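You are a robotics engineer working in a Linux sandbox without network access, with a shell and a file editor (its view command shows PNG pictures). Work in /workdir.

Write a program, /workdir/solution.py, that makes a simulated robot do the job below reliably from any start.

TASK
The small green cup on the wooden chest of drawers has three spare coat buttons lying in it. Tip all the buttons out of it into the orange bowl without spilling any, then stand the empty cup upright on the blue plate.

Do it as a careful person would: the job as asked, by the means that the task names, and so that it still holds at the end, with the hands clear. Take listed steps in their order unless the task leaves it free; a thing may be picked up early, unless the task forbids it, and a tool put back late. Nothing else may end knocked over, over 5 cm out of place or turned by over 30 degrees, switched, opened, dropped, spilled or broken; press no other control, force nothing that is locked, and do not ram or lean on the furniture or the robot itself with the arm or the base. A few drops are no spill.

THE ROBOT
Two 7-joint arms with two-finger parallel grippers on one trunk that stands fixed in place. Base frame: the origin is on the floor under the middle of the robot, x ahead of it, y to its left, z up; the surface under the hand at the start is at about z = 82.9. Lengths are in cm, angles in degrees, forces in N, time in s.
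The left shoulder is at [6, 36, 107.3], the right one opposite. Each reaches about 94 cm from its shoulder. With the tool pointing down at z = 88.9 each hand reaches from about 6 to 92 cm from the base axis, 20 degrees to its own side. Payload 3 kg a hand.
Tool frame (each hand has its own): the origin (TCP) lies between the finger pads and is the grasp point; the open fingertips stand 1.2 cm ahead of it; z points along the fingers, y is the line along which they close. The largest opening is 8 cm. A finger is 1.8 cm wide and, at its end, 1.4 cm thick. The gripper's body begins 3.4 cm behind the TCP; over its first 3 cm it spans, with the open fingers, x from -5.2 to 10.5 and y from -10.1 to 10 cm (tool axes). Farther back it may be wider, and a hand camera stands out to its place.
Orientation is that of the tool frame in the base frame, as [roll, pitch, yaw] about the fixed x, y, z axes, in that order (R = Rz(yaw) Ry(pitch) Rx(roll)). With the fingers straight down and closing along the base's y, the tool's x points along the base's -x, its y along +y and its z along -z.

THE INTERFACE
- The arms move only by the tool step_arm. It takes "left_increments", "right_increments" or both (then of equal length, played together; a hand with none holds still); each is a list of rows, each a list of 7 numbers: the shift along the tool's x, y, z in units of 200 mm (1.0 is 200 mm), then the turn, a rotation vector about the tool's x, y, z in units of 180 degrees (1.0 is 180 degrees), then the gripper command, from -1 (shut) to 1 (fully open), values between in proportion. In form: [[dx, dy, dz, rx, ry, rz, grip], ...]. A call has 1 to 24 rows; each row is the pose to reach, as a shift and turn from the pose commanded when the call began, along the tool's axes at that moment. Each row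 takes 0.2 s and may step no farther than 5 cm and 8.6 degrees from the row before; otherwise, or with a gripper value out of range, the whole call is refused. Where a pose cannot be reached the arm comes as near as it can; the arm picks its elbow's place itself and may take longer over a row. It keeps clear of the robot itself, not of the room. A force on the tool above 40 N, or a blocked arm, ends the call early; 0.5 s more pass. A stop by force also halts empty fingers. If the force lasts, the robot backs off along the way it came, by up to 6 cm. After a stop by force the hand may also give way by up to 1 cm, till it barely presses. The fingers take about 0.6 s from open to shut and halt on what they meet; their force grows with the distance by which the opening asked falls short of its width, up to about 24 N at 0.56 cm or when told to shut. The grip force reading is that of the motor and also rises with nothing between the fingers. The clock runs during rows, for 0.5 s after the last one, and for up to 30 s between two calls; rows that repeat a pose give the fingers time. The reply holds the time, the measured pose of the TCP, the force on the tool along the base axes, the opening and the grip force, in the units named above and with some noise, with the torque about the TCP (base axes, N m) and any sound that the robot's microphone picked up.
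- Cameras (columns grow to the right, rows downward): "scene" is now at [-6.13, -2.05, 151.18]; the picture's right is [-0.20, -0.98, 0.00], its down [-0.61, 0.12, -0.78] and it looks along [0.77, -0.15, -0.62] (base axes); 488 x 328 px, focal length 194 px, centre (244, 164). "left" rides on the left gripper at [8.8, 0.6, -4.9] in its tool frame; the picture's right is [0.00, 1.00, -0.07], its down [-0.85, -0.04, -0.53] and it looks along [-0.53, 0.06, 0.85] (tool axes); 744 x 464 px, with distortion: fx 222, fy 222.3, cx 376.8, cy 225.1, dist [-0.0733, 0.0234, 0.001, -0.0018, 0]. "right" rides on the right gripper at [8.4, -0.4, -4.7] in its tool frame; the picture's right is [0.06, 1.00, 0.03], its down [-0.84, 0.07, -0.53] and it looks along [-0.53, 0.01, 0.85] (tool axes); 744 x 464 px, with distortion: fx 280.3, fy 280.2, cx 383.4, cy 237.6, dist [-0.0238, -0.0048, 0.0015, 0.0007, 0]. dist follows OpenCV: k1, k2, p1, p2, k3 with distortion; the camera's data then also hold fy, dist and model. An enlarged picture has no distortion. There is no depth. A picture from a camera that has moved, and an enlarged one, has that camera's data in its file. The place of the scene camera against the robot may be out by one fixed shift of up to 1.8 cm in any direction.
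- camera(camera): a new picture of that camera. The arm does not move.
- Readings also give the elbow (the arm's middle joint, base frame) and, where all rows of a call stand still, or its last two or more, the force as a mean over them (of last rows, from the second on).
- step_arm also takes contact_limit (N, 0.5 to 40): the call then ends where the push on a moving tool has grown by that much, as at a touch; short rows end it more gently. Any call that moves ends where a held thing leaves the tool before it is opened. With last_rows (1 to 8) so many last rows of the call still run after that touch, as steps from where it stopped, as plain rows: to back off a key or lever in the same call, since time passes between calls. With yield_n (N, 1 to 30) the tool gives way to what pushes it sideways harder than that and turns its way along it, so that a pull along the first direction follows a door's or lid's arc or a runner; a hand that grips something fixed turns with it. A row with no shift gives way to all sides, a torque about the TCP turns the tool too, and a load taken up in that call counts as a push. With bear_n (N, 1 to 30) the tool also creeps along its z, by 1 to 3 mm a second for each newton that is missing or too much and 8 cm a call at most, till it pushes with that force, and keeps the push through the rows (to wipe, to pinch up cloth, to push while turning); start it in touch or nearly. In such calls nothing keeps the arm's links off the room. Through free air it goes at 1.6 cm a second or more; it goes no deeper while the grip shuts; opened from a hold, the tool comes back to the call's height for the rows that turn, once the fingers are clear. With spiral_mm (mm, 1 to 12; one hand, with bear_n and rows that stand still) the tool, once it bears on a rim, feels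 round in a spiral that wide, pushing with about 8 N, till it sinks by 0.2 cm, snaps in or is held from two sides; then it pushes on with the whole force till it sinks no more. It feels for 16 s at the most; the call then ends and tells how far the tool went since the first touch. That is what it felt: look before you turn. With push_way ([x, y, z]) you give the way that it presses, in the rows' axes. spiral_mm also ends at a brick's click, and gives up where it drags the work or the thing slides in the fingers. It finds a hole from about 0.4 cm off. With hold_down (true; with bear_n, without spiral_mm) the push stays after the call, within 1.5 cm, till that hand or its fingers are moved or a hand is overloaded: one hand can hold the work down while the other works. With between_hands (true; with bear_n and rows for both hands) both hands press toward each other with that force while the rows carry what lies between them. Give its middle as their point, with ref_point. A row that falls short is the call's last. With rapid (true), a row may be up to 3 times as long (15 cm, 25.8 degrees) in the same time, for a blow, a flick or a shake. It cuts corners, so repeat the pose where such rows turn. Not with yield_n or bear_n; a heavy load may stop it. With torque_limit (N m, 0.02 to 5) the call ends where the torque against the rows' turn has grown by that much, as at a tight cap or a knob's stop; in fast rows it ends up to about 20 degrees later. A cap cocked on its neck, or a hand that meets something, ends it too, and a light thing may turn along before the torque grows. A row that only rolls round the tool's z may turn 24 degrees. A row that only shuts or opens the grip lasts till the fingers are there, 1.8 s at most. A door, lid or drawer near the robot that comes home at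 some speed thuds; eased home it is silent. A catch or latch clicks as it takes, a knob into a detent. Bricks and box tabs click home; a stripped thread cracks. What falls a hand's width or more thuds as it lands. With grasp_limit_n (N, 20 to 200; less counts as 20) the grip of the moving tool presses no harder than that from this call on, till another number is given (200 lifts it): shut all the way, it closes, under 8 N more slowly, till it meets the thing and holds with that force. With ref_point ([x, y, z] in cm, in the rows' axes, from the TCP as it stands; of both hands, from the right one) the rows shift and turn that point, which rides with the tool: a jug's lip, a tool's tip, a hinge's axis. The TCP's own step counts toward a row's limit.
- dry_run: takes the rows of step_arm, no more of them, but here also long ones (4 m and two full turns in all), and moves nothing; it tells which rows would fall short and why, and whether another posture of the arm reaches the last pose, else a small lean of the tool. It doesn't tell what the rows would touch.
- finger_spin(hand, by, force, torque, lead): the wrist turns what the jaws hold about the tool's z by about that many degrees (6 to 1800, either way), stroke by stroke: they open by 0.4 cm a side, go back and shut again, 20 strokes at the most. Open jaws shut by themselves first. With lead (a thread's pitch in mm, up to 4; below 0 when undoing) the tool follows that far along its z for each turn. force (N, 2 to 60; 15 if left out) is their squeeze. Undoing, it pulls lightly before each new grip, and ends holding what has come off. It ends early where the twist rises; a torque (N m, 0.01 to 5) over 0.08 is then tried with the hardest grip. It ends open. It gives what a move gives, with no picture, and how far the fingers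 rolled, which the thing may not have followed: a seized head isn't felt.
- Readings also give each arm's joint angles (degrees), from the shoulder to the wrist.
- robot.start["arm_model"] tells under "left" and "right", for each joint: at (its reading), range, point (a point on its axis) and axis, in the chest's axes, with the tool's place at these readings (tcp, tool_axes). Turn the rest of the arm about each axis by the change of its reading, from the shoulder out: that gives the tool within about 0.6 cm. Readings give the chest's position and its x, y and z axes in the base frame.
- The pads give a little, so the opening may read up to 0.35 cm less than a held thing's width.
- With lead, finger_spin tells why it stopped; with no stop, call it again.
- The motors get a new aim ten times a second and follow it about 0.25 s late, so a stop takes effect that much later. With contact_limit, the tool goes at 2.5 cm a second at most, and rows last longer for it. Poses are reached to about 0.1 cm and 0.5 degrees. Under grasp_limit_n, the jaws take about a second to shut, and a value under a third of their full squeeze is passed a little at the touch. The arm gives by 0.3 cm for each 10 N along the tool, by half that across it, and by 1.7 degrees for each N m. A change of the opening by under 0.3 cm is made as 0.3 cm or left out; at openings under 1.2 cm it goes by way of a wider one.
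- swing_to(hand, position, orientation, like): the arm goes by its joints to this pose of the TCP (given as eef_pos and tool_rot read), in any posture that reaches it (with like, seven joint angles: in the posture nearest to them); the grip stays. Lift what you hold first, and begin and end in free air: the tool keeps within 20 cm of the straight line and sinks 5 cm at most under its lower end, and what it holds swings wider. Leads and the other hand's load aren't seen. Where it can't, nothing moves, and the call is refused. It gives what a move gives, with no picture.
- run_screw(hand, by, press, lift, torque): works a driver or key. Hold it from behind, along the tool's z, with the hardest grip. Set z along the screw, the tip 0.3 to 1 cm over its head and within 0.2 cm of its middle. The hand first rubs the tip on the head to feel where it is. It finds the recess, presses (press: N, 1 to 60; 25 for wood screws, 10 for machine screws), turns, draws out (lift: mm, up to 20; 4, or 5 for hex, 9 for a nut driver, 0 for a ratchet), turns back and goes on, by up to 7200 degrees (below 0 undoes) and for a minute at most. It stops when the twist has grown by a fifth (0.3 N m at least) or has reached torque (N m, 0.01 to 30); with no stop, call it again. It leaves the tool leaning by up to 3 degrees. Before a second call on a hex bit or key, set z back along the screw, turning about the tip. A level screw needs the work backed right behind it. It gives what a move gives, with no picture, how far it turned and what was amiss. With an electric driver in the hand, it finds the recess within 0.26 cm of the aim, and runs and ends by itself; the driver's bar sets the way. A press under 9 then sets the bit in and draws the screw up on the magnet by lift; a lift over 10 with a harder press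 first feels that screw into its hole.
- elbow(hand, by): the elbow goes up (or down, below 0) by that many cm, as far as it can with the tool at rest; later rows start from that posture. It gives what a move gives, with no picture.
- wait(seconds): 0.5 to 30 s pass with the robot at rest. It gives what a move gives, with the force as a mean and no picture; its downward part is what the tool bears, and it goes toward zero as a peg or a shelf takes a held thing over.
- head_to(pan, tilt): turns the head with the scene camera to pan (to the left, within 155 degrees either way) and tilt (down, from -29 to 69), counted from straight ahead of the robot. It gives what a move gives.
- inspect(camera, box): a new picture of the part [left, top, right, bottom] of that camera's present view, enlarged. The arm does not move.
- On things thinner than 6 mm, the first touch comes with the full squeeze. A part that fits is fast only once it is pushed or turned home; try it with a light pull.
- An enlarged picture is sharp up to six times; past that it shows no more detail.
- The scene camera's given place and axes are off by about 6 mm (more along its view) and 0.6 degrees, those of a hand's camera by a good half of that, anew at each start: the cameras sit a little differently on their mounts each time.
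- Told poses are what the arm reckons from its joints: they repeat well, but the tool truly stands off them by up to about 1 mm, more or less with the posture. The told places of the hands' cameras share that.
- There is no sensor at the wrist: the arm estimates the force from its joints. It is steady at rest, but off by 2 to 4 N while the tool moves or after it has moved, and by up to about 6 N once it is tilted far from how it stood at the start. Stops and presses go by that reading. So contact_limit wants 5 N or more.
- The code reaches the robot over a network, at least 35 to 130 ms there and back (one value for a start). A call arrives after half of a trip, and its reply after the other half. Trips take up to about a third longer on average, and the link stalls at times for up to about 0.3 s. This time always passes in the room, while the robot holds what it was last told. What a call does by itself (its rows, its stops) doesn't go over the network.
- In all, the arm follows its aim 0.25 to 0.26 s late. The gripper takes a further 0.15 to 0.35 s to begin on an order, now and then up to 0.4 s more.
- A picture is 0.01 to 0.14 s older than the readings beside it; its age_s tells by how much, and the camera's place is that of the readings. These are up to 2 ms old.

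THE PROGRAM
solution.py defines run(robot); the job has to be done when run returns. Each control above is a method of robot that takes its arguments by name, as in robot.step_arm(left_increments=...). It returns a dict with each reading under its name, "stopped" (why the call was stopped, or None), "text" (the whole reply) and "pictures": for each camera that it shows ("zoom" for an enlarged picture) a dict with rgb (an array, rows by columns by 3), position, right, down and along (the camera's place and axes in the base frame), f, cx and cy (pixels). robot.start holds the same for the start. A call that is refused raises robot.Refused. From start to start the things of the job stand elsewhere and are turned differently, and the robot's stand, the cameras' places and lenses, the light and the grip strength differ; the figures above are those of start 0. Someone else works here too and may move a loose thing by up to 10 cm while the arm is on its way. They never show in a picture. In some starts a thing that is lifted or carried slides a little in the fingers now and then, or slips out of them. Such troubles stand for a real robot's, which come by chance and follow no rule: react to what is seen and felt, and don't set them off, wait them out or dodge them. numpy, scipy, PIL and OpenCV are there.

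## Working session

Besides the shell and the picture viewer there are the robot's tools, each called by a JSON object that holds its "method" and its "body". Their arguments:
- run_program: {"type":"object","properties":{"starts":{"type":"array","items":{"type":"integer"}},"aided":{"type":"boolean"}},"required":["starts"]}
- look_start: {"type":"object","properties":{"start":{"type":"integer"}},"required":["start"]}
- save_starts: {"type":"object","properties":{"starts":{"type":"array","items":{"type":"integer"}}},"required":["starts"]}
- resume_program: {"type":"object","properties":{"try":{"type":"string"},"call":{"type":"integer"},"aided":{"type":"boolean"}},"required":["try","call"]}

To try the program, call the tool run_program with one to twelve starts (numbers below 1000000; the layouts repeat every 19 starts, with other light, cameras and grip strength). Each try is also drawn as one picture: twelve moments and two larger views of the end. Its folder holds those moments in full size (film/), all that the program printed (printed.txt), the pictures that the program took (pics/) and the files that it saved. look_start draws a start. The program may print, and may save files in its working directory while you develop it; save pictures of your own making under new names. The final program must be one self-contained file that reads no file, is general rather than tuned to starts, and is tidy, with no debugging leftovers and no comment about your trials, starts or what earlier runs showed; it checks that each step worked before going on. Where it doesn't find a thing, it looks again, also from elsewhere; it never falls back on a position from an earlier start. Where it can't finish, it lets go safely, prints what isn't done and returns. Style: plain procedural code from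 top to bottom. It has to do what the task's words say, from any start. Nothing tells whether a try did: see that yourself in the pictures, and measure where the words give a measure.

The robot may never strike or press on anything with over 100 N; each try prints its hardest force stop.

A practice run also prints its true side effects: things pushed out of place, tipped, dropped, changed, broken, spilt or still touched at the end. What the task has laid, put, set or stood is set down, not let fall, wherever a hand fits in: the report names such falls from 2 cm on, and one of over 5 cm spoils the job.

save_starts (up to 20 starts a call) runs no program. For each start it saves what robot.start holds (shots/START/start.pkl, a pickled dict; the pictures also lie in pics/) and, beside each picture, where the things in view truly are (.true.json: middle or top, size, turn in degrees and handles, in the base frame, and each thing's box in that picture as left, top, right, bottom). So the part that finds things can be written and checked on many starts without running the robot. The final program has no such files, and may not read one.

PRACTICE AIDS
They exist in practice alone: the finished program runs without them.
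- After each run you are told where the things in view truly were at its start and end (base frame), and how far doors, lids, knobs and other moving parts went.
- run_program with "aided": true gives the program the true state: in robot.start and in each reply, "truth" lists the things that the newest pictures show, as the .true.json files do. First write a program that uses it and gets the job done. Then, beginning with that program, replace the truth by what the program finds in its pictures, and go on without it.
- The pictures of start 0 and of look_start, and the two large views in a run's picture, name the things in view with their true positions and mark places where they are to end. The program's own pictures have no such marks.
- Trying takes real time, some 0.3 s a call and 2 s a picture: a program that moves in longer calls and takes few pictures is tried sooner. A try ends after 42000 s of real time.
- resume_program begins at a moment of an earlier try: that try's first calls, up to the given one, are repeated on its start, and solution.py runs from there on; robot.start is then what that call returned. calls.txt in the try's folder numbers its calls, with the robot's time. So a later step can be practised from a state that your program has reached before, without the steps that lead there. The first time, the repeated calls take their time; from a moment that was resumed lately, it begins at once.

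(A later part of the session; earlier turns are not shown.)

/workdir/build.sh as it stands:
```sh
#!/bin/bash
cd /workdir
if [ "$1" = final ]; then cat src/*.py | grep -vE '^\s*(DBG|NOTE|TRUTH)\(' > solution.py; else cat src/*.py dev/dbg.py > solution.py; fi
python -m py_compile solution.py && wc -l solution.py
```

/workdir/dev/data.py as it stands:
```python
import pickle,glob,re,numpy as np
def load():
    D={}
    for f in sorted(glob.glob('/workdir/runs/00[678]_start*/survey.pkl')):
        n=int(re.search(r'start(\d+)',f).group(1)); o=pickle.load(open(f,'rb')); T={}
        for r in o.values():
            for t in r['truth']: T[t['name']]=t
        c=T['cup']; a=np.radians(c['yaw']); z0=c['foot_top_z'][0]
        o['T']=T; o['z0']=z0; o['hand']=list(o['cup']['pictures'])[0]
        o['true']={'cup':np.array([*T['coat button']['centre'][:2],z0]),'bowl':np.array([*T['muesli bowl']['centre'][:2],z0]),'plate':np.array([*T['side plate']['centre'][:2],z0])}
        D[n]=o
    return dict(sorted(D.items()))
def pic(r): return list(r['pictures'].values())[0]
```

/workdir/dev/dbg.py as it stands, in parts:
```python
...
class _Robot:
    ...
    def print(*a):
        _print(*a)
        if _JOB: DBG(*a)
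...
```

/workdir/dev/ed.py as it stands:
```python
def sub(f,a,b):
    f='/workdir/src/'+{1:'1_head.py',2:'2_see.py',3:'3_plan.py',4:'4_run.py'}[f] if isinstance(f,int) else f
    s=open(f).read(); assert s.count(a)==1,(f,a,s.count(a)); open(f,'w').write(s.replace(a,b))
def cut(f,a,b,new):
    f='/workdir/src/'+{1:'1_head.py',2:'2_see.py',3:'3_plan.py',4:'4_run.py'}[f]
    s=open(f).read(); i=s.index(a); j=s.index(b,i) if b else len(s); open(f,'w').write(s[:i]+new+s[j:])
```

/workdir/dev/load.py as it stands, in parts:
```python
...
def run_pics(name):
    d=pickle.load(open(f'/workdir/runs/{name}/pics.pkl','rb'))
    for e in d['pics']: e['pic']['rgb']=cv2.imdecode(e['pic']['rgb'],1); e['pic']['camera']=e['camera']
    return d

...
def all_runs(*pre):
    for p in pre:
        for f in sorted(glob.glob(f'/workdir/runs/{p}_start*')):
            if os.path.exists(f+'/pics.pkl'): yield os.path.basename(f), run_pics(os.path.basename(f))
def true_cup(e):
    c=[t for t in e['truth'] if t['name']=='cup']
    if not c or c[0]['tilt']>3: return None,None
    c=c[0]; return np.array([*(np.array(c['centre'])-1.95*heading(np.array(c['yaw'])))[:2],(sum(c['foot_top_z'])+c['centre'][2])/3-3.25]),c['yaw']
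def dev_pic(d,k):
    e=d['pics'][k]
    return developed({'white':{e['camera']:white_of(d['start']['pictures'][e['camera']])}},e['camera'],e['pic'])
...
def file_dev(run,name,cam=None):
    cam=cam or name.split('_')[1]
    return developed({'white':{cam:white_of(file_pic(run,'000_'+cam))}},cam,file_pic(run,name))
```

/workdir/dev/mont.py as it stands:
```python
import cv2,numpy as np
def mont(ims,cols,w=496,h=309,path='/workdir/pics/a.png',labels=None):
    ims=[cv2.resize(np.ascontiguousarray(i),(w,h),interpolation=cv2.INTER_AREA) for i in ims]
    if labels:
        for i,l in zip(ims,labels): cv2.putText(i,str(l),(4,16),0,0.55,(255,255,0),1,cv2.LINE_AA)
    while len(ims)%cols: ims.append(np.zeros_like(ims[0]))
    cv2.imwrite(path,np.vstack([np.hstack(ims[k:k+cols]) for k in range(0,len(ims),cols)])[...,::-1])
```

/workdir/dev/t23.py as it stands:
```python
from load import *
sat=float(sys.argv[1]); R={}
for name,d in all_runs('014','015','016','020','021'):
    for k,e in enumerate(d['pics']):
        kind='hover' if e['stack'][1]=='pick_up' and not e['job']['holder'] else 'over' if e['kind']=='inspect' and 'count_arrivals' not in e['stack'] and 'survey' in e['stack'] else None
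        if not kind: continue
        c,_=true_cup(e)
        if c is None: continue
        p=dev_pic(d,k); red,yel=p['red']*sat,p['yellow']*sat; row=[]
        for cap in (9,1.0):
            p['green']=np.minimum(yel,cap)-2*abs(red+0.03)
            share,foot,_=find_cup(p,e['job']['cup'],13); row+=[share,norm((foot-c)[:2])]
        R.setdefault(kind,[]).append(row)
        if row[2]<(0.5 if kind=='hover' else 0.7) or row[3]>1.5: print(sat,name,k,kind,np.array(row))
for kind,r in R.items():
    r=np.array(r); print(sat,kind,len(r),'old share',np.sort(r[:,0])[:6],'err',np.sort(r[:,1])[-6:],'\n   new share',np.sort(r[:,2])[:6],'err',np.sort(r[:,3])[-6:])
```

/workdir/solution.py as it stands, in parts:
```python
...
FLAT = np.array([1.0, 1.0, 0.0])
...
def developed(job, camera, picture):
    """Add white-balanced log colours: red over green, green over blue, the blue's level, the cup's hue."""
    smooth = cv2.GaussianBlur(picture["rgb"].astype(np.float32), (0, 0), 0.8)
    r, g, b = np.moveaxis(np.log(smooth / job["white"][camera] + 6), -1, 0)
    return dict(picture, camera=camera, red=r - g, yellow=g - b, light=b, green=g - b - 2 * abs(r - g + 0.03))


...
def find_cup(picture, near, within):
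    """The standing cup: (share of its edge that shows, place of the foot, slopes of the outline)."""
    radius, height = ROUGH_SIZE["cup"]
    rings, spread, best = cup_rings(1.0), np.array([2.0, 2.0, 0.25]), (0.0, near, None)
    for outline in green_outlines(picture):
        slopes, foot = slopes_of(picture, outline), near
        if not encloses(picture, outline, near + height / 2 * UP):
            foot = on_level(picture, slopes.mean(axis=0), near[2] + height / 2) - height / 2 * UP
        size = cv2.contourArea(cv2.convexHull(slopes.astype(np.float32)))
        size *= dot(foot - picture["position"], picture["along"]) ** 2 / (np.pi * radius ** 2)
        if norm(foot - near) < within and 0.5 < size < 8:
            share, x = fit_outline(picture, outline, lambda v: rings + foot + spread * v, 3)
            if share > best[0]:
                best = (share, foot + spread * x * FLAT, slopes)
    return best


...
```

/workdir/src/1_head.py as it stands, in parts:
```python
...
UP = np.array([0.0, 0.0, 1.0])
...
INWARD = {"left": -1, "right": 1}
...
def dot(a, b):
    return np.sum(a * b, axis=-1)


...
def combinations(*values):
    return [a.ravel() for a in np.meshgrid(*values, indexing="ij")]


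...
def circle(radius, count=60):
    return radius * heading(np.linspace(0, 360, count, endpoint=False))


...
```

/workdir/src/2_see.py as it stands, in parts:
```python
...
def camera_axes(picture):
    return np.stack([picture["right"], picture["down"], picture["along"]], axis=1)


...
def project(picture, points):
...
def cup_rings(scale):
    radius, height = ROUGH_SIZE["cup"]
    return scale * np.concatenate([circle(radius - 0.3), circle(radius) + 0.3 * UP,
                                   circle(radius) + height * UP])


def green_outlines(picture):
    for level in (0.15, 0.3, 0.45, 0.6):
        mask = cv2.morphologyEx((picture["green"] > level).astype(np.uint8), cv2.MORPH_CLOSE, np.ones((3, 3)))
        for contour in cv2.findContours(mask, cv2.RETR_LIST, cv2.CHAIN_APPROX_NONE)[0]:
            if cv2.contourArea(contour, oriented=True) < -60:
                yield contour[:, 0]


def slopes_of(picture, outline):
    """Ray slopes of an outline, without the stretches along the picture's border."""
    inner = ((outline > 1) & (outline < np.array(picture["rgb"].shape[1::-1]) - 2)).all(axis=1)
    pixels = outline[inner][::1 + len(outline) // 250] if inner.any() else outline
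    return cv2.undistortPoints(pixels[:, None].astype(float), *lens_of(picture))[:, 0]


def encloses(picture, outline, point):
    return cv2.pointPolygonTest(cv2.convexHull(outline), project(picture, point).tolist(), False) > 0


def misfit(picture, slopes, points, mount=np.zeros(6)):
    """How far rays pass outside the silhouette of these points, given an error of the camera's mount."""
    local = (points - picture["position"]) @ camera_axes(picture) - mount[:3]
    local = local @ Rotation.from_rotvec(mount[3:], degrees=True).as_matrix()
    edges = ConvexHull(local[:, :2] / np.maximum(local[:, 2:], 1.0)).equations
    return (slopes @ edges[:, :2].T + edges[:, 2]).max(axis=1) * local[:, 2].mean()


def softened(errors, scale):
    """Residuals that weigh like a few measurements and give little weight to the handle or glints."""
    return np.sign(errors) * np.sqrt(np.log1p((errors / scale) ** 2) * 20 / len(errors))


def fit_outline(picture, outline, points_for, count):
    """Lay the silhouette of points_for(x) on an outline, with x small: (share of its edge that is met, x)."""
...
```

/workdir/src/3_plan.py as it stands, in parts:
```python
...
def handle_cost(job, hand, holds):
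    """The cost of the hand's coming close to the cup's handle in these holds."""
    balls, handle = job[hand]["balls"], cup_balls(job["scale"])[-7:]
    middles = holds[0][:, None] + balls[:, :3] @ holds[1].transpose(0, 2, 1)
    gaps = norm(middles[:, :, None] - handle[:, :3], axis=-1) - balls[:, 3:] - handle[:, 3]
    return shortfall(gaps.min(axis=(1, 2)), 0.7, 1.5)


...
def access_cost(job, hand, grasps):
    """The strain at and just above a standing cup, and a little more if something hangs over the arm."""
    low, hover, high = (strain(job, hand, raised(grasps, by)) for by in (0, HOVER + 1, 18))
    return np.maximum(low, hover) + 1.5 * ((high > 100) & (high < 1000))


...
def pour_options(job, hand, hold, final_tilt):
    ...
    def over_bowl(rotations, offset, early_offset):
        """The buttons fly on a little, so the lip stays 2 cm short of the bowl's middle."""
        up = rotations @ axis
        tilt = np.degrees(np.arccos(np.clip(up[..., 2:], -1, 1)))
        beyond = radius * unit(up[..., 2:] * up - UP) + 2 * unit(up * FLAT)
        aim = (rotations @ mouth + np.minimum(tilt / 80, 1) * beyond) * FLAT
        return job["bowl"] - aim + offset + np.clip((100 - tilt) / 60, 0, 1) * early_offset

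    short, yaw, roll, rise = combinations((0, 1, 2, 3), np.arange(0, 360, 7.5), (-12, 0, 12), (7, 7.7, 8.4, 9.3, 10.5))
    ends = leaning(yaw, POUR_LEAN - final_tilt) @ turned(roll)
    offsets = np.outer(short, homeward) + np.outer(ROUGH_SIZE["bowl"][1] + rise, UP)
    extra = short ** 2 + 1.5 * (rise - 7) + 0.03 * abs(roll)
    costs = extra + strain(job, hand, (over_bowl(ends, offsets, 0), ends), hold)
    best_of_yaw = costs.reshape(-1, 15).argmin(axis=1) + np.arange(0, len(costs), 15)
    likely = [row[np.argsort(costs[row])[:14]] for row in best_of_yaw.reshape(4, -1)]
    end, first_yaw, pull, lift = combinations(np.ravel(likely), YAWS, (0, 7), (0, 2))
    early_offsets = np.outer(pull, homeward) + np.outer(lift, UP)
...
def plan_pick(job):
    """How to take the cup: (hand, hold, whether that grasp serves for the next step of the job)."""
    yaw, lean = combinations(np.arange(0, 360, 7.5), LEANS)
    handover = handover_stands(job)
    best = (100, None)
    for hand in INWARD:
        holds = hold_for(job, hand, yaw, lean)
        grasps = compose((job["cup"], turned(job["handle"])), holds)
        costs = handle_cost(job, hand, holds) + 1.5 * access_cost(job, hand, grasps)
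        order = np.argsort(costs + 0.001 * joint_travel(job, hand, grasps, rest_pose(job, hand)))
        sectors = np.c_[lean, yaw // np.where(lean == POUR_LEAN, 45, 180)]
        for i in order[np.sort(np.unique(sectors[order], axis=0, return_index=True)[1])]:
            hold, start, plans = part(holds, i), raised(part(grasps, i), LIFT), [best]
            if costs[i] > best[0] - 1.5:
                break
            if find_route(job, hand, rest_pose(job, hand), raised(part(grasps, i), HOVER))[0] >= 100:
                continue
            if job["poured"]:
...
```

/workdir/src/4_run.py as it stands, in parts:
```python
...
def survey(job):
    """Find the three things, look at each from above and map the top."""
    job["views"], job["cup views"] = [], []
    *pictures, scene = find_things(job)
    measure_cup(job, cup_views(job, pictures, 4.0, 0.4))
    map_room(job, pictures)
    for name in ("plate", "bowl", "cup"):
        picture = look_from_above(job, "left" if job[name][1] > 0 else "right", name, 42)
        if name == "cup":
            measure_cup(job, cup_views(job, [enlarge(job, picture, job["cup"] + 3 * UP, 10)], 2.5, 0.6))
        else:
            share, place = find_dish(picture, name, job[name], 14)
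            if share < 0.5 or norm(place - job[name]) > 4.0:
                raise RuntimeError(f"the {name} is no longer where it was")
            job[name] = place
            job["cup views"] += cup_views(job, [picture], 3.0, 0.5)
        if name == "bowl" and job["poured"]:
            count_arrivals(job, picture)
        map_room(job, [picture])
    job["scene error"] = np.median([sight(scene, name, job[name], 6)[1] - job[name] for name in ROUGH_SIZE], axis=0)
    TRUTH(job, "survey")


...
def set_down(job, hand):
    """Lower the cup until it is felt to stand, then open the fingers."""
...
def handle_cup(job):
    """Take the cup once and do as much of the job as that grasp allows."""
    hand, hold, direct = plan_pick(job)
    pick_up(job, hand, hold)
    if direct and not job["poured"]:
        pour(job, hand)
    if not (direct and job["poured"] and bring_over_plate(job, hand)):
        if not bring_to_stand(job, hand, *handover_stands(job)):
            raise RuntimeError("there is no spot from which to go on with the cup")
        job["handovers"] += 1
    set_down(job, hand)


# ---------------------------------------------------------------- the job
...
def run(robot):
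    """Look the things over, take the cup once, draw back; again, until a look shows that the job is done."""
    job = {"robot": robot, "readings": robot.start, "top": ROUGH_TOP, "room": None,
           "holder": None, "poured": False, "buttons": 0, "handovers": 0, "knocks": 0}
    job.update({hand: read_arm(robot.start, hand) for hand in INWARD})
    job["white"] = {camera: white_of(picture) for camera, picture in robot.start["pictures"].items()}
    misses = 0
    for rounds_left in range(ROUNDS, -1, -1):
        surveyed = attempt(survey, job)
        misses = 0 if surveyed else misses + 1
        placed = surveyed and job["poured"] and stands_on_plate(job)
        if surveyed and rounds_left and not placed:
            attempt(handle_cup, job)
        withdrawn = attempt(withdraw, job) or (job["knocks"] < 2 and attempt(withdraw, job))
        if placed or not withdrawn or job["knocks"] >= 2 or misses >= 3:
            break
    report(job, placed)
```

View /workdir/pics/a.png

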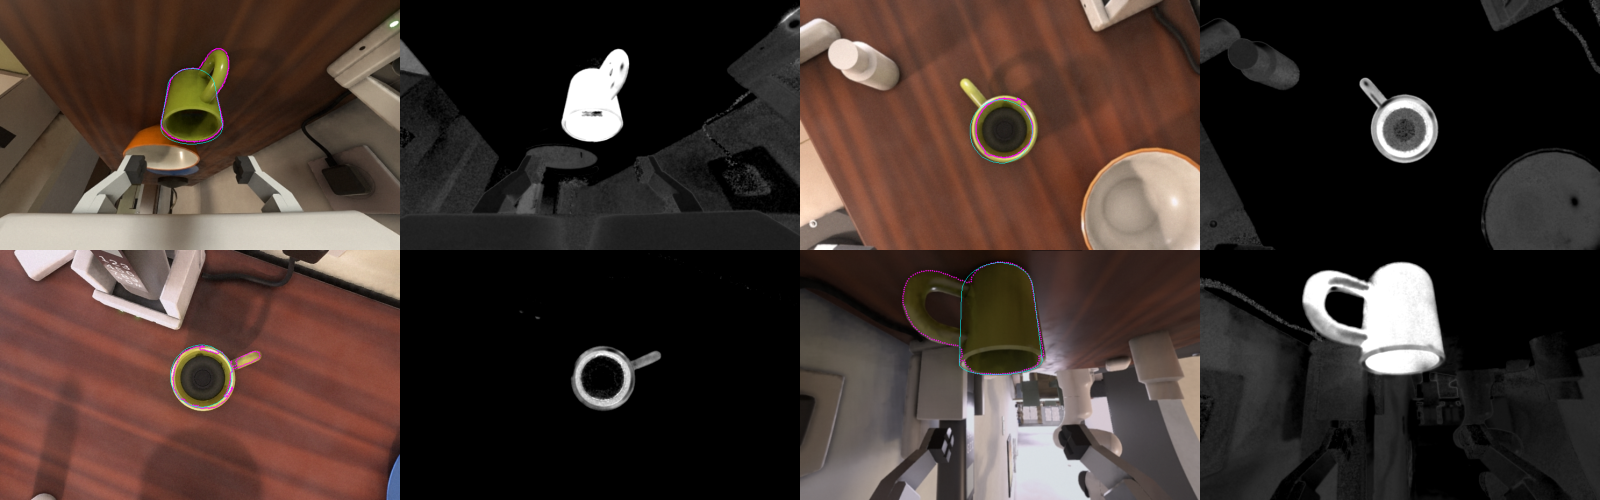

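```bash
cd /workdir/dev; python - <<'EOF'
from load import *
for name,k in (('020_start22',7),('020_start56',6)):
    d=run_pics(name); e=d['pics'][k]; p=dev_pic(d,k); p['green']=np.minimum(p['yellow'],1.0)-2*abs(p['red']+0.03)
    c,_=true_cup(e); near=e['job']['cup']; rings=cup_rings(1.0); spread=np.array([2,2,.25])
    for o in green_outlines(p):
        if not encloses(p,o,near+3.25*UP): continue
        slopes=slopes_of(p,o)
        size = cv2.contourArea(cv2.convexHull(slopes.astype(np.float32)))*dot(near - p["position"], p["along"]) ** 2 / (np.pi * 3.1 ** 2)
        print(name,len(o),round(size,2),fit_outline(p,o,lambda v:rings+near+spread*v,3))
        x=np.zeros(3)
        for s in (0.4,0.12):
            r=least_squares(lambda v: np.r_[softened(misfit(p, slopes, rings+near+spread*v), s), v],x, max_nfev=15); x=r.x; print('   ',s,r.nfev,r.status,r.cost.round(2),x*spread+near-c)
        r=least_squares(lambda v: np.r_[softened(misfit(p, slopes, rings+near+spread*v), s), v],np.zeros(3), max_nfev=15); print('    direct',r.nfev,r.status,r.cost.round(2),r.x*spread+near-c)
EOF
```

```text
020_start22 452 2.47 (0.44124168514412415, array([ 0.09,  0.88, -1.03]))
    0.4 15 0 12.45 [0.   1.08 0.74]
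    0.12 15 0 25.73 [-0.05  1.98  0.71]
    direct 15 0 27.44 [0.   0.45 0.6 ]
020_start22 452 2.44 (0.3946731234866828, array([ 0.13,  0.13, -1.23]))
    0.4 15 0 12.73 [0.02 1.01 0.74]
    0.12 15 0 27.85 [0.03 0.48 0.66]
    direct 15 0 27.85 [0.02 0.46 0.64]
020_start22 450 2.42 (0.3927710843373494, array([ 0.14,  0.14, -1.13]))
    0.4 15 0 12.91 [0.03 0.91 0.75]
    0.12 15 0 28.12 [0.05 0.51 0.68]
    direct 15 0 28.12 [0.05 0.5  0.68]
020_start22 469 2.38 (0.3898305084745763, array([ 0.15,  0.13, -1.1 ]))
    0.4 15 0 13.54 [0.01 0.68 0.76]
    0.12 14 2 29.12 [0.06 0.49 0.69]
    direct 15 0 29.12 [0.06 0.48 0.69]
020_start56 486 2.08 (0.49846153846153846, array([0.05, 0.15, 0.94]))
    0.4 15 0 10.07 [ 0.39  0.19 -0.46]
    0.12 15 0 24.92 [ 0.29  0.31 -0.34]
    direct 15 0 24.87 [ 0.18  0.06 -0.34]
020_start56 536 2.05 (0.5138461538461538, array([0.06, 0.15, 0.9 ]))
    0.4 15 0 10.62 [ 0.37  0.22 -0.47]
    0.12 15 0 25.54 [ 0.31  0.31 -0.35]
    direct 15 0 25.6 [ 0.22  0.06 -0.34]
020_start56 335 1.28 (0.6253869969040248, array([ 0.22, -0.01, -0.74]))
    0.4 13 2 2.79 [ 0.5   0.14 -0.67]
    0.12 15 0 12.07 [ 0.63 -0.01 -0.76]
    direct 15 0 13.08 [ 0.43  0.3  -0.8 ]
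020_start56 294 1.17 (0.4968944099378882, array([ 0.22, -0.07, -0.89]))
    0.4 15 0 4.72 [ 0.42  0.06 -0.71]
    0.12 15 0 16.55 [ 0.62 -0.14 -0.8 ]
    direct 15 0 16.99 [ 0.13  0.1  -0.79]
```

```bash
cd /workdir && cp solution.py /tmp/solution_v1.py && cat > /tmp/e.py <<'EOF'
import sys; sys.path.insert(0,'dev')
from ed import *
sub(2,'''    return dict(picture, camera=camera, red=r - g, yellow=g - b, light=b, green=g - b - 2 * abs(r - g + 0.03))''',
'''    green = np.minimum(g - b, 1.0) - 2 * abs(r - g + 0.03)
    return dict(picture, camera=camera, red=r - g, yellow=g - b, light=b, green=green)''')
sub(2,'''    rings, spread, best = cup_rings(1.0), np.array([2.0, 2.0, 0.25]), (0.0, near, None)''','''    rings, best = cup_rings(1.0), (0.0, near, None)''')
sub(2,'''lambda v: rings + foot + spread * v, 3)''','''lambda v: foot + 2 * v * FLAT + (1 + 0.04 * v[2]) * rings, 3)''')
sub(2,'''foot + spread * x * FLAT, slopes)''','''foot + 2 * x * FLAT, slopes)''')
EOF
python /tmp/e.py; cd dev; sed -i 's/for cap in (9,1.0):/for cap in (1.0,):/; s/row+=\[share,norm((foot-c)\[:2\])\]/row+=2*[share,norm((foot-c)[:2])]/' t23.py
export OMP_NUM_THREADS=1 OPENBLAS_NUM_THREADS=1; (python t23.py 1.0 > /tmp/a.txt & python t23.py 0.7 > /tmp/b.txt; wait); cat /tmp/a.txt /tmp/b.txt | grep -v "new share"
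python - <<'EOF'
from load import *
d=run_pics('020_start20')
for k,e in enumerate(d['pics']):
    if k>20 and e['kind']=='inspect': print('lying',k,find_cup(dev_pic(d,k),e['job']['cup'],13)[:2])
c=np.array([82.2,11.5,81.55]); r=find_cup(file_dev('022_start5000','018_left'),c,13); print(r[0],r[1]-c)
EOF
ls /workdir/shots | wc -l; ls /workdir/shots/$(ls /workdir/shots | head -1)/*; ls
```

```text
1.0 014_start0 7 hover [0.9  2.31 0.9  2.31]
1.0 021_start0 7 hover [0.95 1.79 0.95 1.79]
1.0 over 152 old share [0.9  0.92 0.93 0.93 0.94 0.95] err [0.87 0.88 0.91 0.93 0.96 0.98] 
1.0 hover 100 old share [0.75 0.78 0.78 0.79 0.79 0.8 ] err [1.11 1.17 1.24 1.35 1.79 2.31] 
0.7 014_start0 7 hover [0.88 2.31 0.88 2.31]
0.7 021_start0 7 hover [0.95 1.79 0.95 1.79]
0.7 over 152 old share [0.94 0.94 0.94 0.94 0.95 0.95] err [0.87 0.87 0.88 0.93 0.96 0.99] 
0.7 hover 100 old share [0.76 0.77 0.78 0.79 0.79 0.79] err [1.11 1.16 1.24 1.34 1.79 2.31] 
lying 27 (0.6046511627906976, array([66.14, 33.1 , 84.04]))
lying 34 (0.5844155844155844, array([66.16, 33.13, 84.03]))
lying 41 (0.6088082901554405, array([66.17, 33.17, 84.01]))
lying 48 (0.5788113695090439, array([66.19, 33.15, 83.92]))
lying 55 (0.6010362694300518, array([66.14, 33.16, 83.93]))
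lying 62 (0.5747422680412371, array([66.2 , 33.14, 83.96]))
lying 69 (0.5824742268041238, array([66.21, 33.13, 83.98]))
lying 76 (0.5979381443298969, array([66.17, 33.16, 84.05]))
0.6476190476190476 [-0.34  1.05  0.  ]
20
/workdir/shots/0/start.pkl

/workdir/shots/0/pics:
000_left.json
000_left.png
000_left.true.json
000_right.json
000_right.png
000_right.true.json
000_scene.json
000_scene.png
000_scene.true.json
data.py
dbg.py
e1.py
e2.py
e3.py
e4.py
ed.py
fake.py
head.py
kin.py
lib.py
load.py
map.py
mont.py
plan_test.py
pt.sh
see.py
show.py
summ.py
t1.py
t10.py
t11.py
t12.py
t13.py
t14.py
t15.py
t16.py
t17.py
t18.py
t19.py
t2.py
t20.py
t21.py
t22.py
t23.py
t3.py
t4.py
t5.py
t6.py
t7.py
t8.py
t9.py
v1.py
```

```bash
cd /workdir/dev; python - <<'EOF'
from load import *
ims=[]
for name,k in (('014_start0',7),('021_start0',7)):
    d=run_pics(name); e=d['pics'][k]; p=dev_pic(d,k)
    c,_=true_cup(e); share,foot,slopes=find_cup(p,e['job']['cup'],13); print(name,share,foot-c,e['job']['cup']-c,p['position']-c)
    im=p['rgb'].copy()
    for q in project(p,p['position']+np.c_[slopes,np.ones(len(slopes))]@camera_axes(p).T): cv2.circle(im,tuple(map(int,q)),1,(255,0,255),-1)
    cv2.polylines(im,[cv2.convexHull(project(p,cup_rings(1)+c).astype(np.int32))],True,(0,255,255))
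    ims+=[im]
mont(ims,2,600,374)
EOF
```

```text
014_start0 0.9034267912772586 [ 0.22  2.3  -0.54] [ 0.17 -0.16 -0.54] [ 0.79 -9.77  8.31]
021_start0 0.9524539877300614 [ 1.18 -1.34 -0.03] [-0.   -0.17 -0.03] [-7.68  5.48  8.71]
```

View /workdir/pics/a.png

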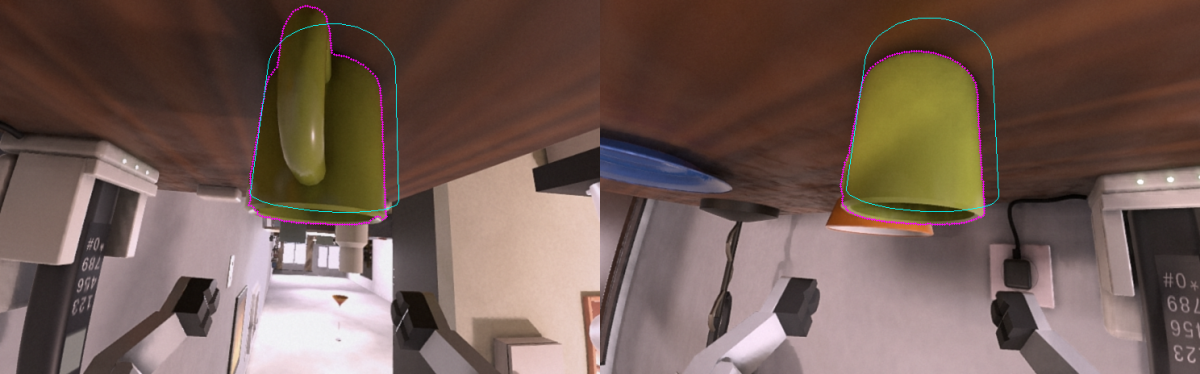

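```bash
cd /workdir && cat > /tmp/e.py <<'EOF'
import sys; sys.path.insert(0,'dev')
from ed import *
sub(2,'''    rings, best = cup_rings(1.0), (0.0, near, None)''','''    rings, spread, best = cup_rings(1.0), np.array([2.0, 2.0, ZS]), (0.0, near, None)''')
sub(2,'''lambda v: foot + 2 * v * FLAT + (1 + 0.04 * v[2]) * rings, 3)''','''lambda v: foot + spread * v[:3] + (1 + SS * v[3]) * rings, 4)''')
sub(2,'''foot + 2 * x * FLAT, slopes)''','''foot + spread * x[:3] * FLAT, slopes)''')
EOF
python /tmp/e.py; cd dev; cat > t24.py <<'EOF'
from load import *
ZS,SS=map(float,sys.argv[1:3]); R={}
for name,d in all_runs('014','015','016','020','021'):
    for k,e in enumerate(d['pics']):
        kind='hover' if e['stack'][1]=='pick_up' and not e['job']['holder'] else 'over' if e['kind']=='inspect' and 'count_arrivals' not in e['stack'] and 'survey' in e['stack'] else 'far' if k<2 else None
        if not kind: continue
        c,_=true_cup(e)
        if c is None:
            if name=='020_start20' and kind=='over': R.setdefault('lying',[]).append([find_cup(dev_pic(d,k),e['job']['cup'],13)[0],0])
            continue
        share,foot,_=find_cup(dev_pic(d,k),e['job'].get('cup',np.r_[c[:2],83]),13)
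        R.setdefault(kind,[]).append([share,norm((foot-c)[:2])])
for kind,r in R.items():
    r=np.array(r); print(ZS,SS,kind,len(r),'share',np.sort(r[:,0])[:8],'err',np.sort(r[:,1])[-6:])
c=np.array([82.2,11.5,81.55]); r=find_cup(file_dev('022_start5000','018_left'),c,13); print(r[0],r[1]-c)
EOF
export OMP_NUM_THREADS=1 OPENBLAS_NUM_THREADS=1; time (python t24.py 0.5 0.02 > /tmp/a.txt & python t24.py 0.25 0.0 > /tmp/b.txt; wait); (python t24.py 0.7 0.015 > /tmp/c.txt & python t24.py 0.7 0.025 > /tmp/d.txt; wait); cat /tmp/[abcd].txt
```

```text
Traceback (most recent call last):
  File "/workdir/dev/t24.py", line 11, in <module>
    share,foot,_=find_cup(dev_pic(d,k),e['job'].get('cup',np.r_[c[:2],83]),13)
                 ~~~~~~~~^^^^^^^^^^^^^^^^^^^^^^^^^^^^^^^^^^^^^^^^^^^^^^^^^^^^^
  File "<string>", line 335, in find_cup
NameError: name 'ZS' is not defined
Traceback (most recent call last):
  File "/workdir/dev/t24.py", line 11, in <module>
    share,foot,_=find_cup(dev_pic(d,k),e['job'].get('cup',np.r_[c[:2],83]),13)
                 ~~~~~~~~^^^^^^^^^^^^^^^^^^^^^^^^^^^^^^^^^^^^^^^^^^^^^^^^^^^^^
  File "<string>", line 335, in find_cup
NameError: name 'ZS' is not defined

real	0m0.625s
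user	0m1.058s
sys	0m0.114s
Traceback (most recent call last):
  File "/workdir/dev/t24.py", line 11, in <module>
    share,foot,_=find_cup(dev_pic(d,k),e['job'].get('cup',np.r_[c[:2],83]),13)
                 ~~~~~~~~^^^^^^^^^^^^^^^^^^^^^^^^^^^^^^^^^^^^^^^^^^^^^^^^^^^^^
  File "<string>", line 335, in find_cup
NameError: name 'ZS' is not defined
Traceback (most recent call last):
  File "/workdir/dev/t24.py", line 11, in <module>
    share,foot,_=find_cup(dev_pic(d,k),e['job'].get('cup',np.r_[c[:2],83]),13)
                 ~~~~~~~~^^^^^^^^^^^^^^^^^^^^^^^^^^^^^^^^^^^^^^^^^^^^^^^^^^^^^
  File "<string>", line 335, in find_cup
NameError: name 'ZS' is not defined
```

```bash
cd /workdir/dev; sed -i 's/; R={}$/; R={}; find_cup.__globals__.update(ZS=ZS,SS=SS)/' t24.py
export OMP_NUM_THREADS=1 OPENBLAS_NUM_THREADS=1; time (python t24.py 0.5 0.02 > /tmp/a.txt & python t24.py 0.25 0.0 > /tmp/b.txt; wait); (python t24.py 0.7 0.015 > /tmp/c.txt & python t24.py 0.7 0.025 > /tmp/d.txt; wait); cat /tmp/[abcd].txt
```

```text
0.5 0.02 far 108 share [0.78 0.79 0.82 0.83 0.83 0.85 0.85 0.86] err [1.52 1.52 1.59 1.67 2.16 2.21]
0.5 0.02 over 152 share [0.9  0.92 0.93 0.93 0.93 0.94 0.94 0.95] err [0.86 0.87 0.93 0.95 0.97 0.99]
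0.5 0.02 hover 100 share [0.74 0.78 0.78 0.78 0.79 0.8  0.81 0.81] err [0.99 1.   1.02 1.04 1.13 1.13]
0.5 0.02 lying 8 share [0.57 0.57 0.57 0.58 0.6  0.6  0.61 0.62] err [0. 0. 0. 0. 0. 0.]
0.6357927786499215 [-0.39  1.31  0.  ]
0.25 0.0 far 108 share [0.74 0.76 0.76 0.76 0.77 0.78 0.78 0.79] err [1.62 1.64 1.67 1.71 2.37 2.59]
0.25 0.0 over 152 share [0.63 0.78 0.83 0.85 0.86 0.88 0.89 0.89] err [0.79 0.83 0.84 0.86 0.95 1.08]
0.25 0.0 hover 100 share [0.44 0.56 0.62 0.71 0.76 0.77 0.79 0.79] err [1.04 1.05 1.07 1.08 1.24 1.98]
0.25 0.0 lying 8 share [0.5  0.5  0.52 0.52 0.52 0.53 0.53 0.54] err [0. 0. 0. 0. 0. 0.]
0.6283048211508554 [-0.45  1.6   0.  ]
0.7 0.015 far 108 share [0.78 0.79 0.81 0.83 0.83 0.85 0.85 0.85] err [1.79 1.8  1.84 1.91 2.04 2.15]
0.7 0.015 over 152 share [0.9  0.92 0.93 0.93 0.93 0.94 0.94 0.95] err [0.86 0.88 0.94 0.95 0.97 1.01]
0.7 0.015 hover 100 share [0.76 0.78 0.78 0.78 0.79 0.8  0.81 0.81] err [0.94 1.02 1.06 1.08 1.09 1.33]
0.7 0.015 lying 8 share [0.57 0.57 0.57 0.58 0.6  0.61 0.61 0.62] err [0. 0. 0. 0. 0. 0.]
0.7314662273476112 [ 0.03 -0.29  0.  ]
0.7 0.025 far 108 share [0.79 0.79 0.82 0.85 0.85 0.86 0.87 0.87] err [1.64 1.65 1.65 1.8  1.84 2.02]
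0.7 0.025 over 152 share [0.9  0.92 0.93 0.93 0.94 0.95 0.95 0.95] err [0.87 0.87 0.92 0.95 0.96 0.99]
0.7 0.025 hover 100 share [0.76 0.78 0.78 0.79 0.79 0.8  0.81 0.81] err [0.94 0.99 1.02 1.03 1.1  1.16]
0.7 0.025 lying 8 share [0.61 0.61 0.61 0.62 0.63 0.63 0.64 0.64] err [0. 0. 0. 0. 0. 0.]
0.7314662273476112 [ 0.   -0.24  0.  ]
real	0m50.686s
user	1m35.572s
sys	0m1.666s
```

```bash
cd /workdir && cat > /tmp/e.py <<'EOF'
import sys; sys.path.insert(0,'dev')
from ed import *
sub(2,'2.0, ZS]','2.0, 0.7]'); sub(2,'SS * v[3]','0.02 * v[3]')
sub(4,'''10)], 2.5, 0.6))''','''10)], 2.5, 0.75))''')
sub(4,'''name, 42)''','''name, 42 - 5 * job["misses"])''')
sub(4,'''    hand, hold, direct = plan_pick(job)
    pick_up''','''    hand, hold, direct = plan_pick(job)
    job["tried"][hand].append(hold[1])
    pick_up''')
sub(4,'''        job["handovers"] += 1
    set_down(job, hand)
''','''        job["handovers"] += 1
    set_down(job, hand)
    job["tried"][hand].pop()
''')
sub(3,'''        costs = handle_cost(job, hand, holds) + 1.5 * access_cost(job, hand, grasps)
''','''        failures = sum(norm(holds[1] - rotation, axis=(1, 2)) < 0.6 for rotation in job["tried"][hand])
        costs = handle_cost(job, hand, holds) + 1.5 * access_cost(job, hand, grasps) + failures ** 3
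''')
sub(4,'''"room": None,
           "holder": None, "poured": False, "buttons": 0, "handovers": 0, "knocks": 0}''','''"room": None, "holder": None,
           "poured": False, "buttons": 0, "handovers": 0, "knocks": 0, "misses": 0,
           "tried": {hand: [] for hand in INWARD}}''')
sub(4,'''    misses = 0
    for''','''    for''')
sub(4,'''misses = 0 if surveyed else misses + 1''','''job["misses"] = 0 if surveyed else job["misses"] + 1''')
sub(4,'''or misses >= 3''','''or job["misses"] >= 3''')
sub(3,'''    short, yaw, roll, rise = combinations((0, 1, 2, 3), np.arange(0, 360, 7.5), (-12, 0, 12), (7, 7.7, 8.4, 9.3, 10.5))''',
'''    short, yaw, roll, rise = combinations(range(4), np.arange(0, 360, 7.5), (-12, 0, 12), (7, 7.7, 8.4, 9.3, 10.5))''')
EOF
python /tmp/e.py; ./build.sh; cat dev/plan_test.py; python -c "
import json;print(json.load(open('/workdir/shots/0/pics/000_left.true.json')))" | cut -c1-700
```

```text
1264 solution.py
from load import *
import load
def mk(o):
    job={h:read_arm(o['start'],h) for h in INWARD}; job.update(o['true']); job.update(top=o['z0'],handle=np.array(o['T']['cup']['yaw']),scale=1.0,views=[],poured=False,handovers=0)
    map_room(job,[dev0(p) for p in [o['start']['pictures'][h] for h in INWARD]+[pic(o['muesli bowl']),pic(o['cup'])]]); return job
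def mkrun(r,n=0):
    d=run_pics(r); P=d['pics']; ends=[k for k,e in enumerate(P) if e['kind']=='inspect' and 'survey' in e['stack']]
    k=ends[n]; a=max(i for i in range(k) if 'find_things' in P[i]['stack'])-2
    job={h:read_arm(d['start'],h) for h in INWARD}; job.update(P[min(k+1,len(P)-1)]['job']); job['views']=[]; job['handovers']=1
    map_room(job,[dev0(e["pic"]) for e in P[a:k] if e['camera']!='scene' and e['kind']=='camera']); return job
def sim(job,v=True):
    out=[]; say=DBG if v else lambda *a:0
    for leg in range(4):
        t=time.time(); hand,hold,direct=plan_pick(job); g=compose((job['cup'],turned(job['handle'])),hold); pose=raised(g,LIFT)
        J=lambda p:posture(job[hand],p)['joints'][[1,3,4,5,6]].round().astype(int)
        S1=lambda p,h=None:strain(job,hand,(p[0][None],p[1][None]),h)[0]
        Z=lambda route:route[1][0][:,2].max()-job['top']
        out.append(f"{hand[0].upper()}{np.degrees(np.arctan2(-hold[1][2,0],-hold[1][2,2])):.0f}({S1(g):.1f},{time.time()-t:.0f}s)")
        if direct and not job['poured']:
            c,paths=pour_options(job,hand,hold,TILTS[0]); cost,i,route=choose(job,hand,pose,part(paths,np.s_[:,0]),c,hold); P=part(paths,i)
            cup=compose(part(P,-1),inverse(hold)); up=cup[1][:,2]; lip=cup[0]+6.5*up+3.1*unit(up[2]*up-UP)-job['bowl']
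            out.append(f"pour[{cost:.1f}/{c[i]:.1f} lead {-lip@unit(up*FLAT):.1f} off {norm(lip[:2]):.1f} z {lip[2]:.1f} tilt {tilt_of(part(P,-1),hold):.0f} h{Z(route):.0f}]")
            job['poured']=True; pose=part(P,8)
        cost=np.inf
        if job['poured'] and direct: cost,st,route=choose_stand(job,hand,hold,pose,*plate_stands(job))
        def EXIT(st):
            j=dict(job,cup=st[0],handle=yaw_of(st[1][:,0])); g=compose(st,hold); g=raised(g,st[0][2]+11.5-g[0][2])
            out.append(f"exit{find_route(j,hand,g,rest_pose(j,hand))[0]:.1f}")
        if cost<100: EXIT(st); out.append(f"plate[{cost:.1f} off {norm((st[0]-job['plate'])[:2]):.1f} h{Z(route):.0f}]"); return ' '.join(out)
        cost,st,route=choose_stand(job,hand,hold,pose,*handover_stands(job))
        if st is None: return ' '.join(out)+' NOSTAGE'
        out.append(f"stage[{cost:.1f} {st[0][0]:.0f},{st[0][1]:.0f} h{Z(route):.0f}]")
        EXIT(st); job['handovers']+=1; job['cup']=st[0]+np.random.randn(3)*.3*FLAT; job['handle']=yaw_of(st[1][:,0])+np.random.randn()*4
    return ' '.join(out)+' LOOP'
if __name__=='__main__':
    D=__import__('data').load(); load.DBG=lambda *a:0; np.random.seed(0)
    for n in sys.argv[1:]:
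        job=mk(D[int(n)]) if n.isdigit() else mkrun(n.split(':')[0],int((n+':0').split(':')[1]))
        try: print(n,sim(job))
        except RuntimeError as e: print(n,'FAIL',e)
{'time_s': 0.0, 'things': [{'name': 'cup', 'centre': [75.7, 4.4, 86.2], 'size': [10.1, 6.2, 6.5], 'yaw': -82.0, 'tilt': 0, 'foot_top_z': [82.9, 89.4], 'handles': [[76.3, 0.1, 86.6]], 'box': [284, 223, 329, 262]}, {'name': 'muesli bowl', 'centre': [88.8, -9.0, 86.0], 'size': [14.0, 13.3, 6.1], 'yaw': -175.0, 'tilt': 0, 'foot_top_z': [82.9, 89.0], 'box': [228, 267, 288, 312]}, {'name': 'side plate', 'centre': [65.9, -26.2, 84.0], 'size': [19.0, 19.0, 2.2], 'yaw': -33.0, 'tilt': 0, 'foot_top_z': [82.9, 85.1], 'box': [93, 159, 203, 244]}, {'name': 'hall table lamp', 'centre': [85.2, -55.0, 115.4], 'size': [30.0, 28.5, 65.1], 'yaw': -149.0, 'tilt': 0, 'foot_top_z': [82.9, 148.0], 'box': [-77, 249
```

{"method": "save_starts", "body": {"starts": [6000,6001,6002,6003,6004,6005,6006,6007,6008,6009,6010,6011,6012,6013,6014,6015,6016,6017,6018,6019]}}

```text
shots/6000: start.pkl, pics/000_scene.true.json, pics/000_right.true.json, pics/000_left.true.json
shots/6001: start.pkl, pics/000_scene.true.json, pics/000_right.true.json, pics/000_left.true.json
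shots/6002: start.pkl, pics/000_scene.true.json, pics/000_right.true.json, pics/000_left.true.json
shots/6003: start.pkl, pics/000_scene.true.json, pics/000_right.true.json, pics/000_left.true.json
shots/6004: start.pkl, pics/000_scene.true.json, pics/000_right.true.json, pics/000_left.true.json
shots/6005: start.pkl, pics/000_scene.true.json, pics/000_right.true.json, pics/000_left.true.json
shots/6006: start.pkl, pics/000_scene.true.json, pics/000_right.true.json, pics/000_left.true.json
shots/6007: start.pkl, pics/000_scene.true.json, pics/000_right.true.json, pics/000_left.true.json
shots/6008: start.pkl, pics/000_scene.true.json, pics/000_right.true.json, pics/000_left.true.json
shots/6009: start.pkl, pics/000_scene.true.json, pics/000_right.true.json, pics/000_left.true.json
shots/6010: start.pkl, pics/000_scene.true.json, pics/000_right.true.json, pics/000_left.true.json
shots/6011: start.pkl, pics/000_scene.true.json, pics/000_right.true.json, pics/000_left.true.json
shots/6012: start.pkl, pics/000_scene.true.json, pics/000_right.true.json, pics/000_left.true.json
shots/6013: start.pkl, pics/000_scene.true.json, pics/000_right.true.json, pics/000_left.true.json
shots/6014: start.pkl, pics/000_scene.true.json, pics/000_right.true.json, pics/000_left.true.json
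shots/6015: start.pkl, pics/000_scene.true.json, pics/000_right.true.json, pics/000_left.true.json
shots/6016: start.pkl, pics/000_scene.true.json, pics/000_right.true.json, pics/000_left.true.json
shots/6017: start.pkl, pics/000_scene.true.json, pics/000_right.true.json, pics/000_left.true.json
shots/6018: start.pkl, pics/000_scene.true.json, pics/000_right.true.json, pics/000_left.true.json
shots/6019: start.pkl, pics/000_scene.true.json, pics/000_right.true.json, pics/000_left.true.json
```

{"method": "save_starts", "body": {"starts": [6020,6021,6022,6023,6024,6025,6026,6027,6028,6029,6030,6031,6032,6033,6034,6035,6036,6037,6038,6039]}}

```text
shots/6020: start.pkl, pics/000_scene.true.json, pics/000_right.true.json, pics/000_left.true.json
shots/6021: start.pkl, pics/000_scene.true.json, pics/000_right.true.json, pics/000_left.true.json
shots/6022: start.pkl, pics/000_scene.true.json, pics/000_right.true.json, pics/000_left.true.json
shots/6023: start.pkl, pics/000_scene.true.json, pics/000_right.true.json, pics/000_left.true.json
shots/6024: start.pkl, pics/000_scene.true.json, pics/000_right.true.json, pics/000_left.true.json
shots/6025: start.pkl, pics/000_scene.true.json, pics/000_right.true.json, pics/000_left.true.json
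shots/6026: start.pkl, pics/000_scene.true.json, pics/000_right.true.json, pics/000_left.true.json
shots/6027: start.pkl, pics/000_scene.true.json, pics/000_right.true.json, pics/000_left.true.json
shots/6028: start.pkl, pics/000_scene.true.json, pics/000_right.true.json, pics/000_left.true.json
shots/6029: start.pkl, pics/000_scene.true.json, pics/000_right.true.json, pics/000_left.true.json
shots/6030: start.pkl, pics/000_scene.true.json, pics/000_right.true.json, pics/000_left.true.json
shots/6031: start.pkl, pics/000_scene.true.json, pics/000_right.true.json, pics/000_left.true.json
shots/6032: start.pkl, pics/000_scene.true.json, pics/000_right.true.json, pics/000_left.true.json
shots/6033: start.pkl, pics/000_scene.true.json, pics/000_right.true.json, pics/000_left.true.json
shots/6034: start.pkl, pics/000_scene.true.json, pics/000_right.true.json, pics/000_left.true.json
shots/6035: start.pkl, pics/000_scene.true.json, pics/000_right.true.json, pics/000_left.true.json
shots/6036: start.pkl, pics/000_scene.true.json, pics/000_right.true.json, pics/000_left.true.json
shots/6037: start.pkl, pics/000_scene.true.json, pics/000_right.true.json, pics/000_left.true.json
shots/6038: start.pkl, pics/000_scene.true.json, pics/000_right.true.json, pics/000_left.true.json
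shots/6039: start.pkl, pics/000_scene.true.json, pics/000_right.true.json, pics/000_left.true.json
```

{"method": "save_starts", "body": {"starts": [6040,6041,6042,6043,6044,6045,6046,6047,6048,6049,6050,6051,6052,6053,6054,6055,6056,6057,6058,6059]}}

```text
shots/6040: start.pkl, pics/000_scene.true.json, pics/000_right.true.json, pics/000_left.true.json
shots/6041: start.pkl, pics/000_scene.true.json, pics/000_right.true.json, pics/000_left.true.json
shots/6042: start.pkl, pics/000_scene.true.json, pics/000_right.true.json, pics/000_left.true.json
shots/6043: start.pkl, pics/000_scene.true.json, pics/000_right.true.json, pics/000_left.true.json
shots/6044: start.pkl, pics/000_scene.true.json, pics/000_right.true.json, pics/000_left.true.json
shots/6045: start.pkl, pics/000_scene.true.json, pics/000_right.true.json, pics/000_left.true.json
shots/6046: start.pkl, pics/000_scene.true.json, pics/000_right.true.json, pics/000_left.true.json
shots/6047: start.pkl, pics/000_scene.true.json, pics/000_right.true.json, pics/000_left.true.json
shots/6048: start.pkl, pics/000_scene.true.json, pics/000_right.true.json, pics/000_left.true.json
shots/6049: start.pkl, pics/000_scene.true.json, pics/000_right.true.json, pics/000_left.true.json
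shots/6050: start.pkl, pics/000_scene.true.json, pics/000_right.true.json, pics/000_left.true.json
shots/6051: start.pkl, pics/000_scene.true.json, pics/000_right.true.json, pics/000_left.true.json
shots/6052: start.pkl, pics/000_scene.true.json, pics/000_right.true.json, pics/000_left.true.json
shots/6053: start.pkl, pics/000_scene.true.json, pics/000_right.true.json, pics/000_left.true.json
shots/6054: start.pkl, pics/000_scene.true.json, pics/000_right.true.json, pics/000_left.true.json
shots/6055: start.pkl, pics/000_scene.true.json, pics/000_right.true.json, pics/000_left.true.json
shots/6056: start.pkl, pics/000_scene.true.json, pics/000_right.true.json, pics/000_left.true.json
shots/6057: start.pkl, pics/000_scene.true.json, pics/000_right.true.json, pics/000_left.true.json
shots/6058: start.pkl, pics/000_scene.true.json, pics/000_right.true.json, pics/000_left.true.json
shots/6059: start.pkl, pics/000_scene.true.json, pics/000_right.true.json, pics/000_left.true.json
```

{"method": "save_starts", "body": {"starts": [6060,6061,6062,6063,6064,6065,6066,6067,6068,6069,6070,6071,6072,6073,6074,6075,6076,6077,6078,6079]}}

```text
shots/6060: start.pkl, pics/000_scene.true.json, pics/000_right.true.json, pics/000_left.true.json
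shots/6061: start.pkl, pics/000_scene.true.json, pics/000_right.true.json, pics/000_left.true.json
shots/6062: start.pkl, pics/000_scene.true.json, pics/000_right.true.json, pics/000_left.true.json
shots/6063: start.pkl, pics/000_scene.true.json, pics/000_right.true.json, pics/000_left.true.json
shots/6064: start.pkl, pics/000_scene.true.json, pics/000_right.true.json, pics/000_left.true.json
shots/6065: start.pkl, pics/000_scene.true.json, pics/000_right.true.json, pics/000_left.true.json
shots/6066: start.pkl, pics/000_scene.true.json, pics/000_right.true.json, pics/000_left.true.json
shots/6067: start.pkl, pics/000_scene.true.json, pics/000_right.true.json, pics/000_left.true.json
shots/6068: start.pkl, pics/000_scene.true.json, pics/000_right.true.json, pics/000_left.true.json
shots/6069: start.pkl, pics/000_scene.true.json, pics/000_right.true.json, pics/000_left.true.json
shots/6070: start.pkl, pics/000_scene.true.json, pics/000_right.true.json, pics/000_left.true.json
shots/6071: start.pkl, pics/000_scene.true.json, pics/000_right.true.json, pics/000_left.true.json
shots/6072: start.pkl, pics/000_scene.true.json, pics/000_right.true.json, pics/000_left.true.json
shots/6073: start.pkl, pics/000_scene.true.json, pics/000_right.true.json, pics/000_left.true.json
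shots/6074: start.pkl, pics/000_scene.true.json, pics/000_right.true.json, pics/000_left.true.json
shots/6075: start.pkl, pics/000_scene.true.json, pics/000_right.true.json, pics/000_left.true.json
shots/6076: start.pkl, pics/000_scene.true.json, pics/000_right.true.json, pics/000_left.true.json
shots/6077: start.pkl, pics/000_scene.true.json, pics/000_right.true.json, pics/000_left.true.json
shots/6078: start.pkl, pics/000_scene.true.json, pics/000_right.true.json, pics/000_left.true.json
shots/6079: start.pkl, pics/000_scene.true.json, pics/000_right.true.json, pics/000_left.true.json
```

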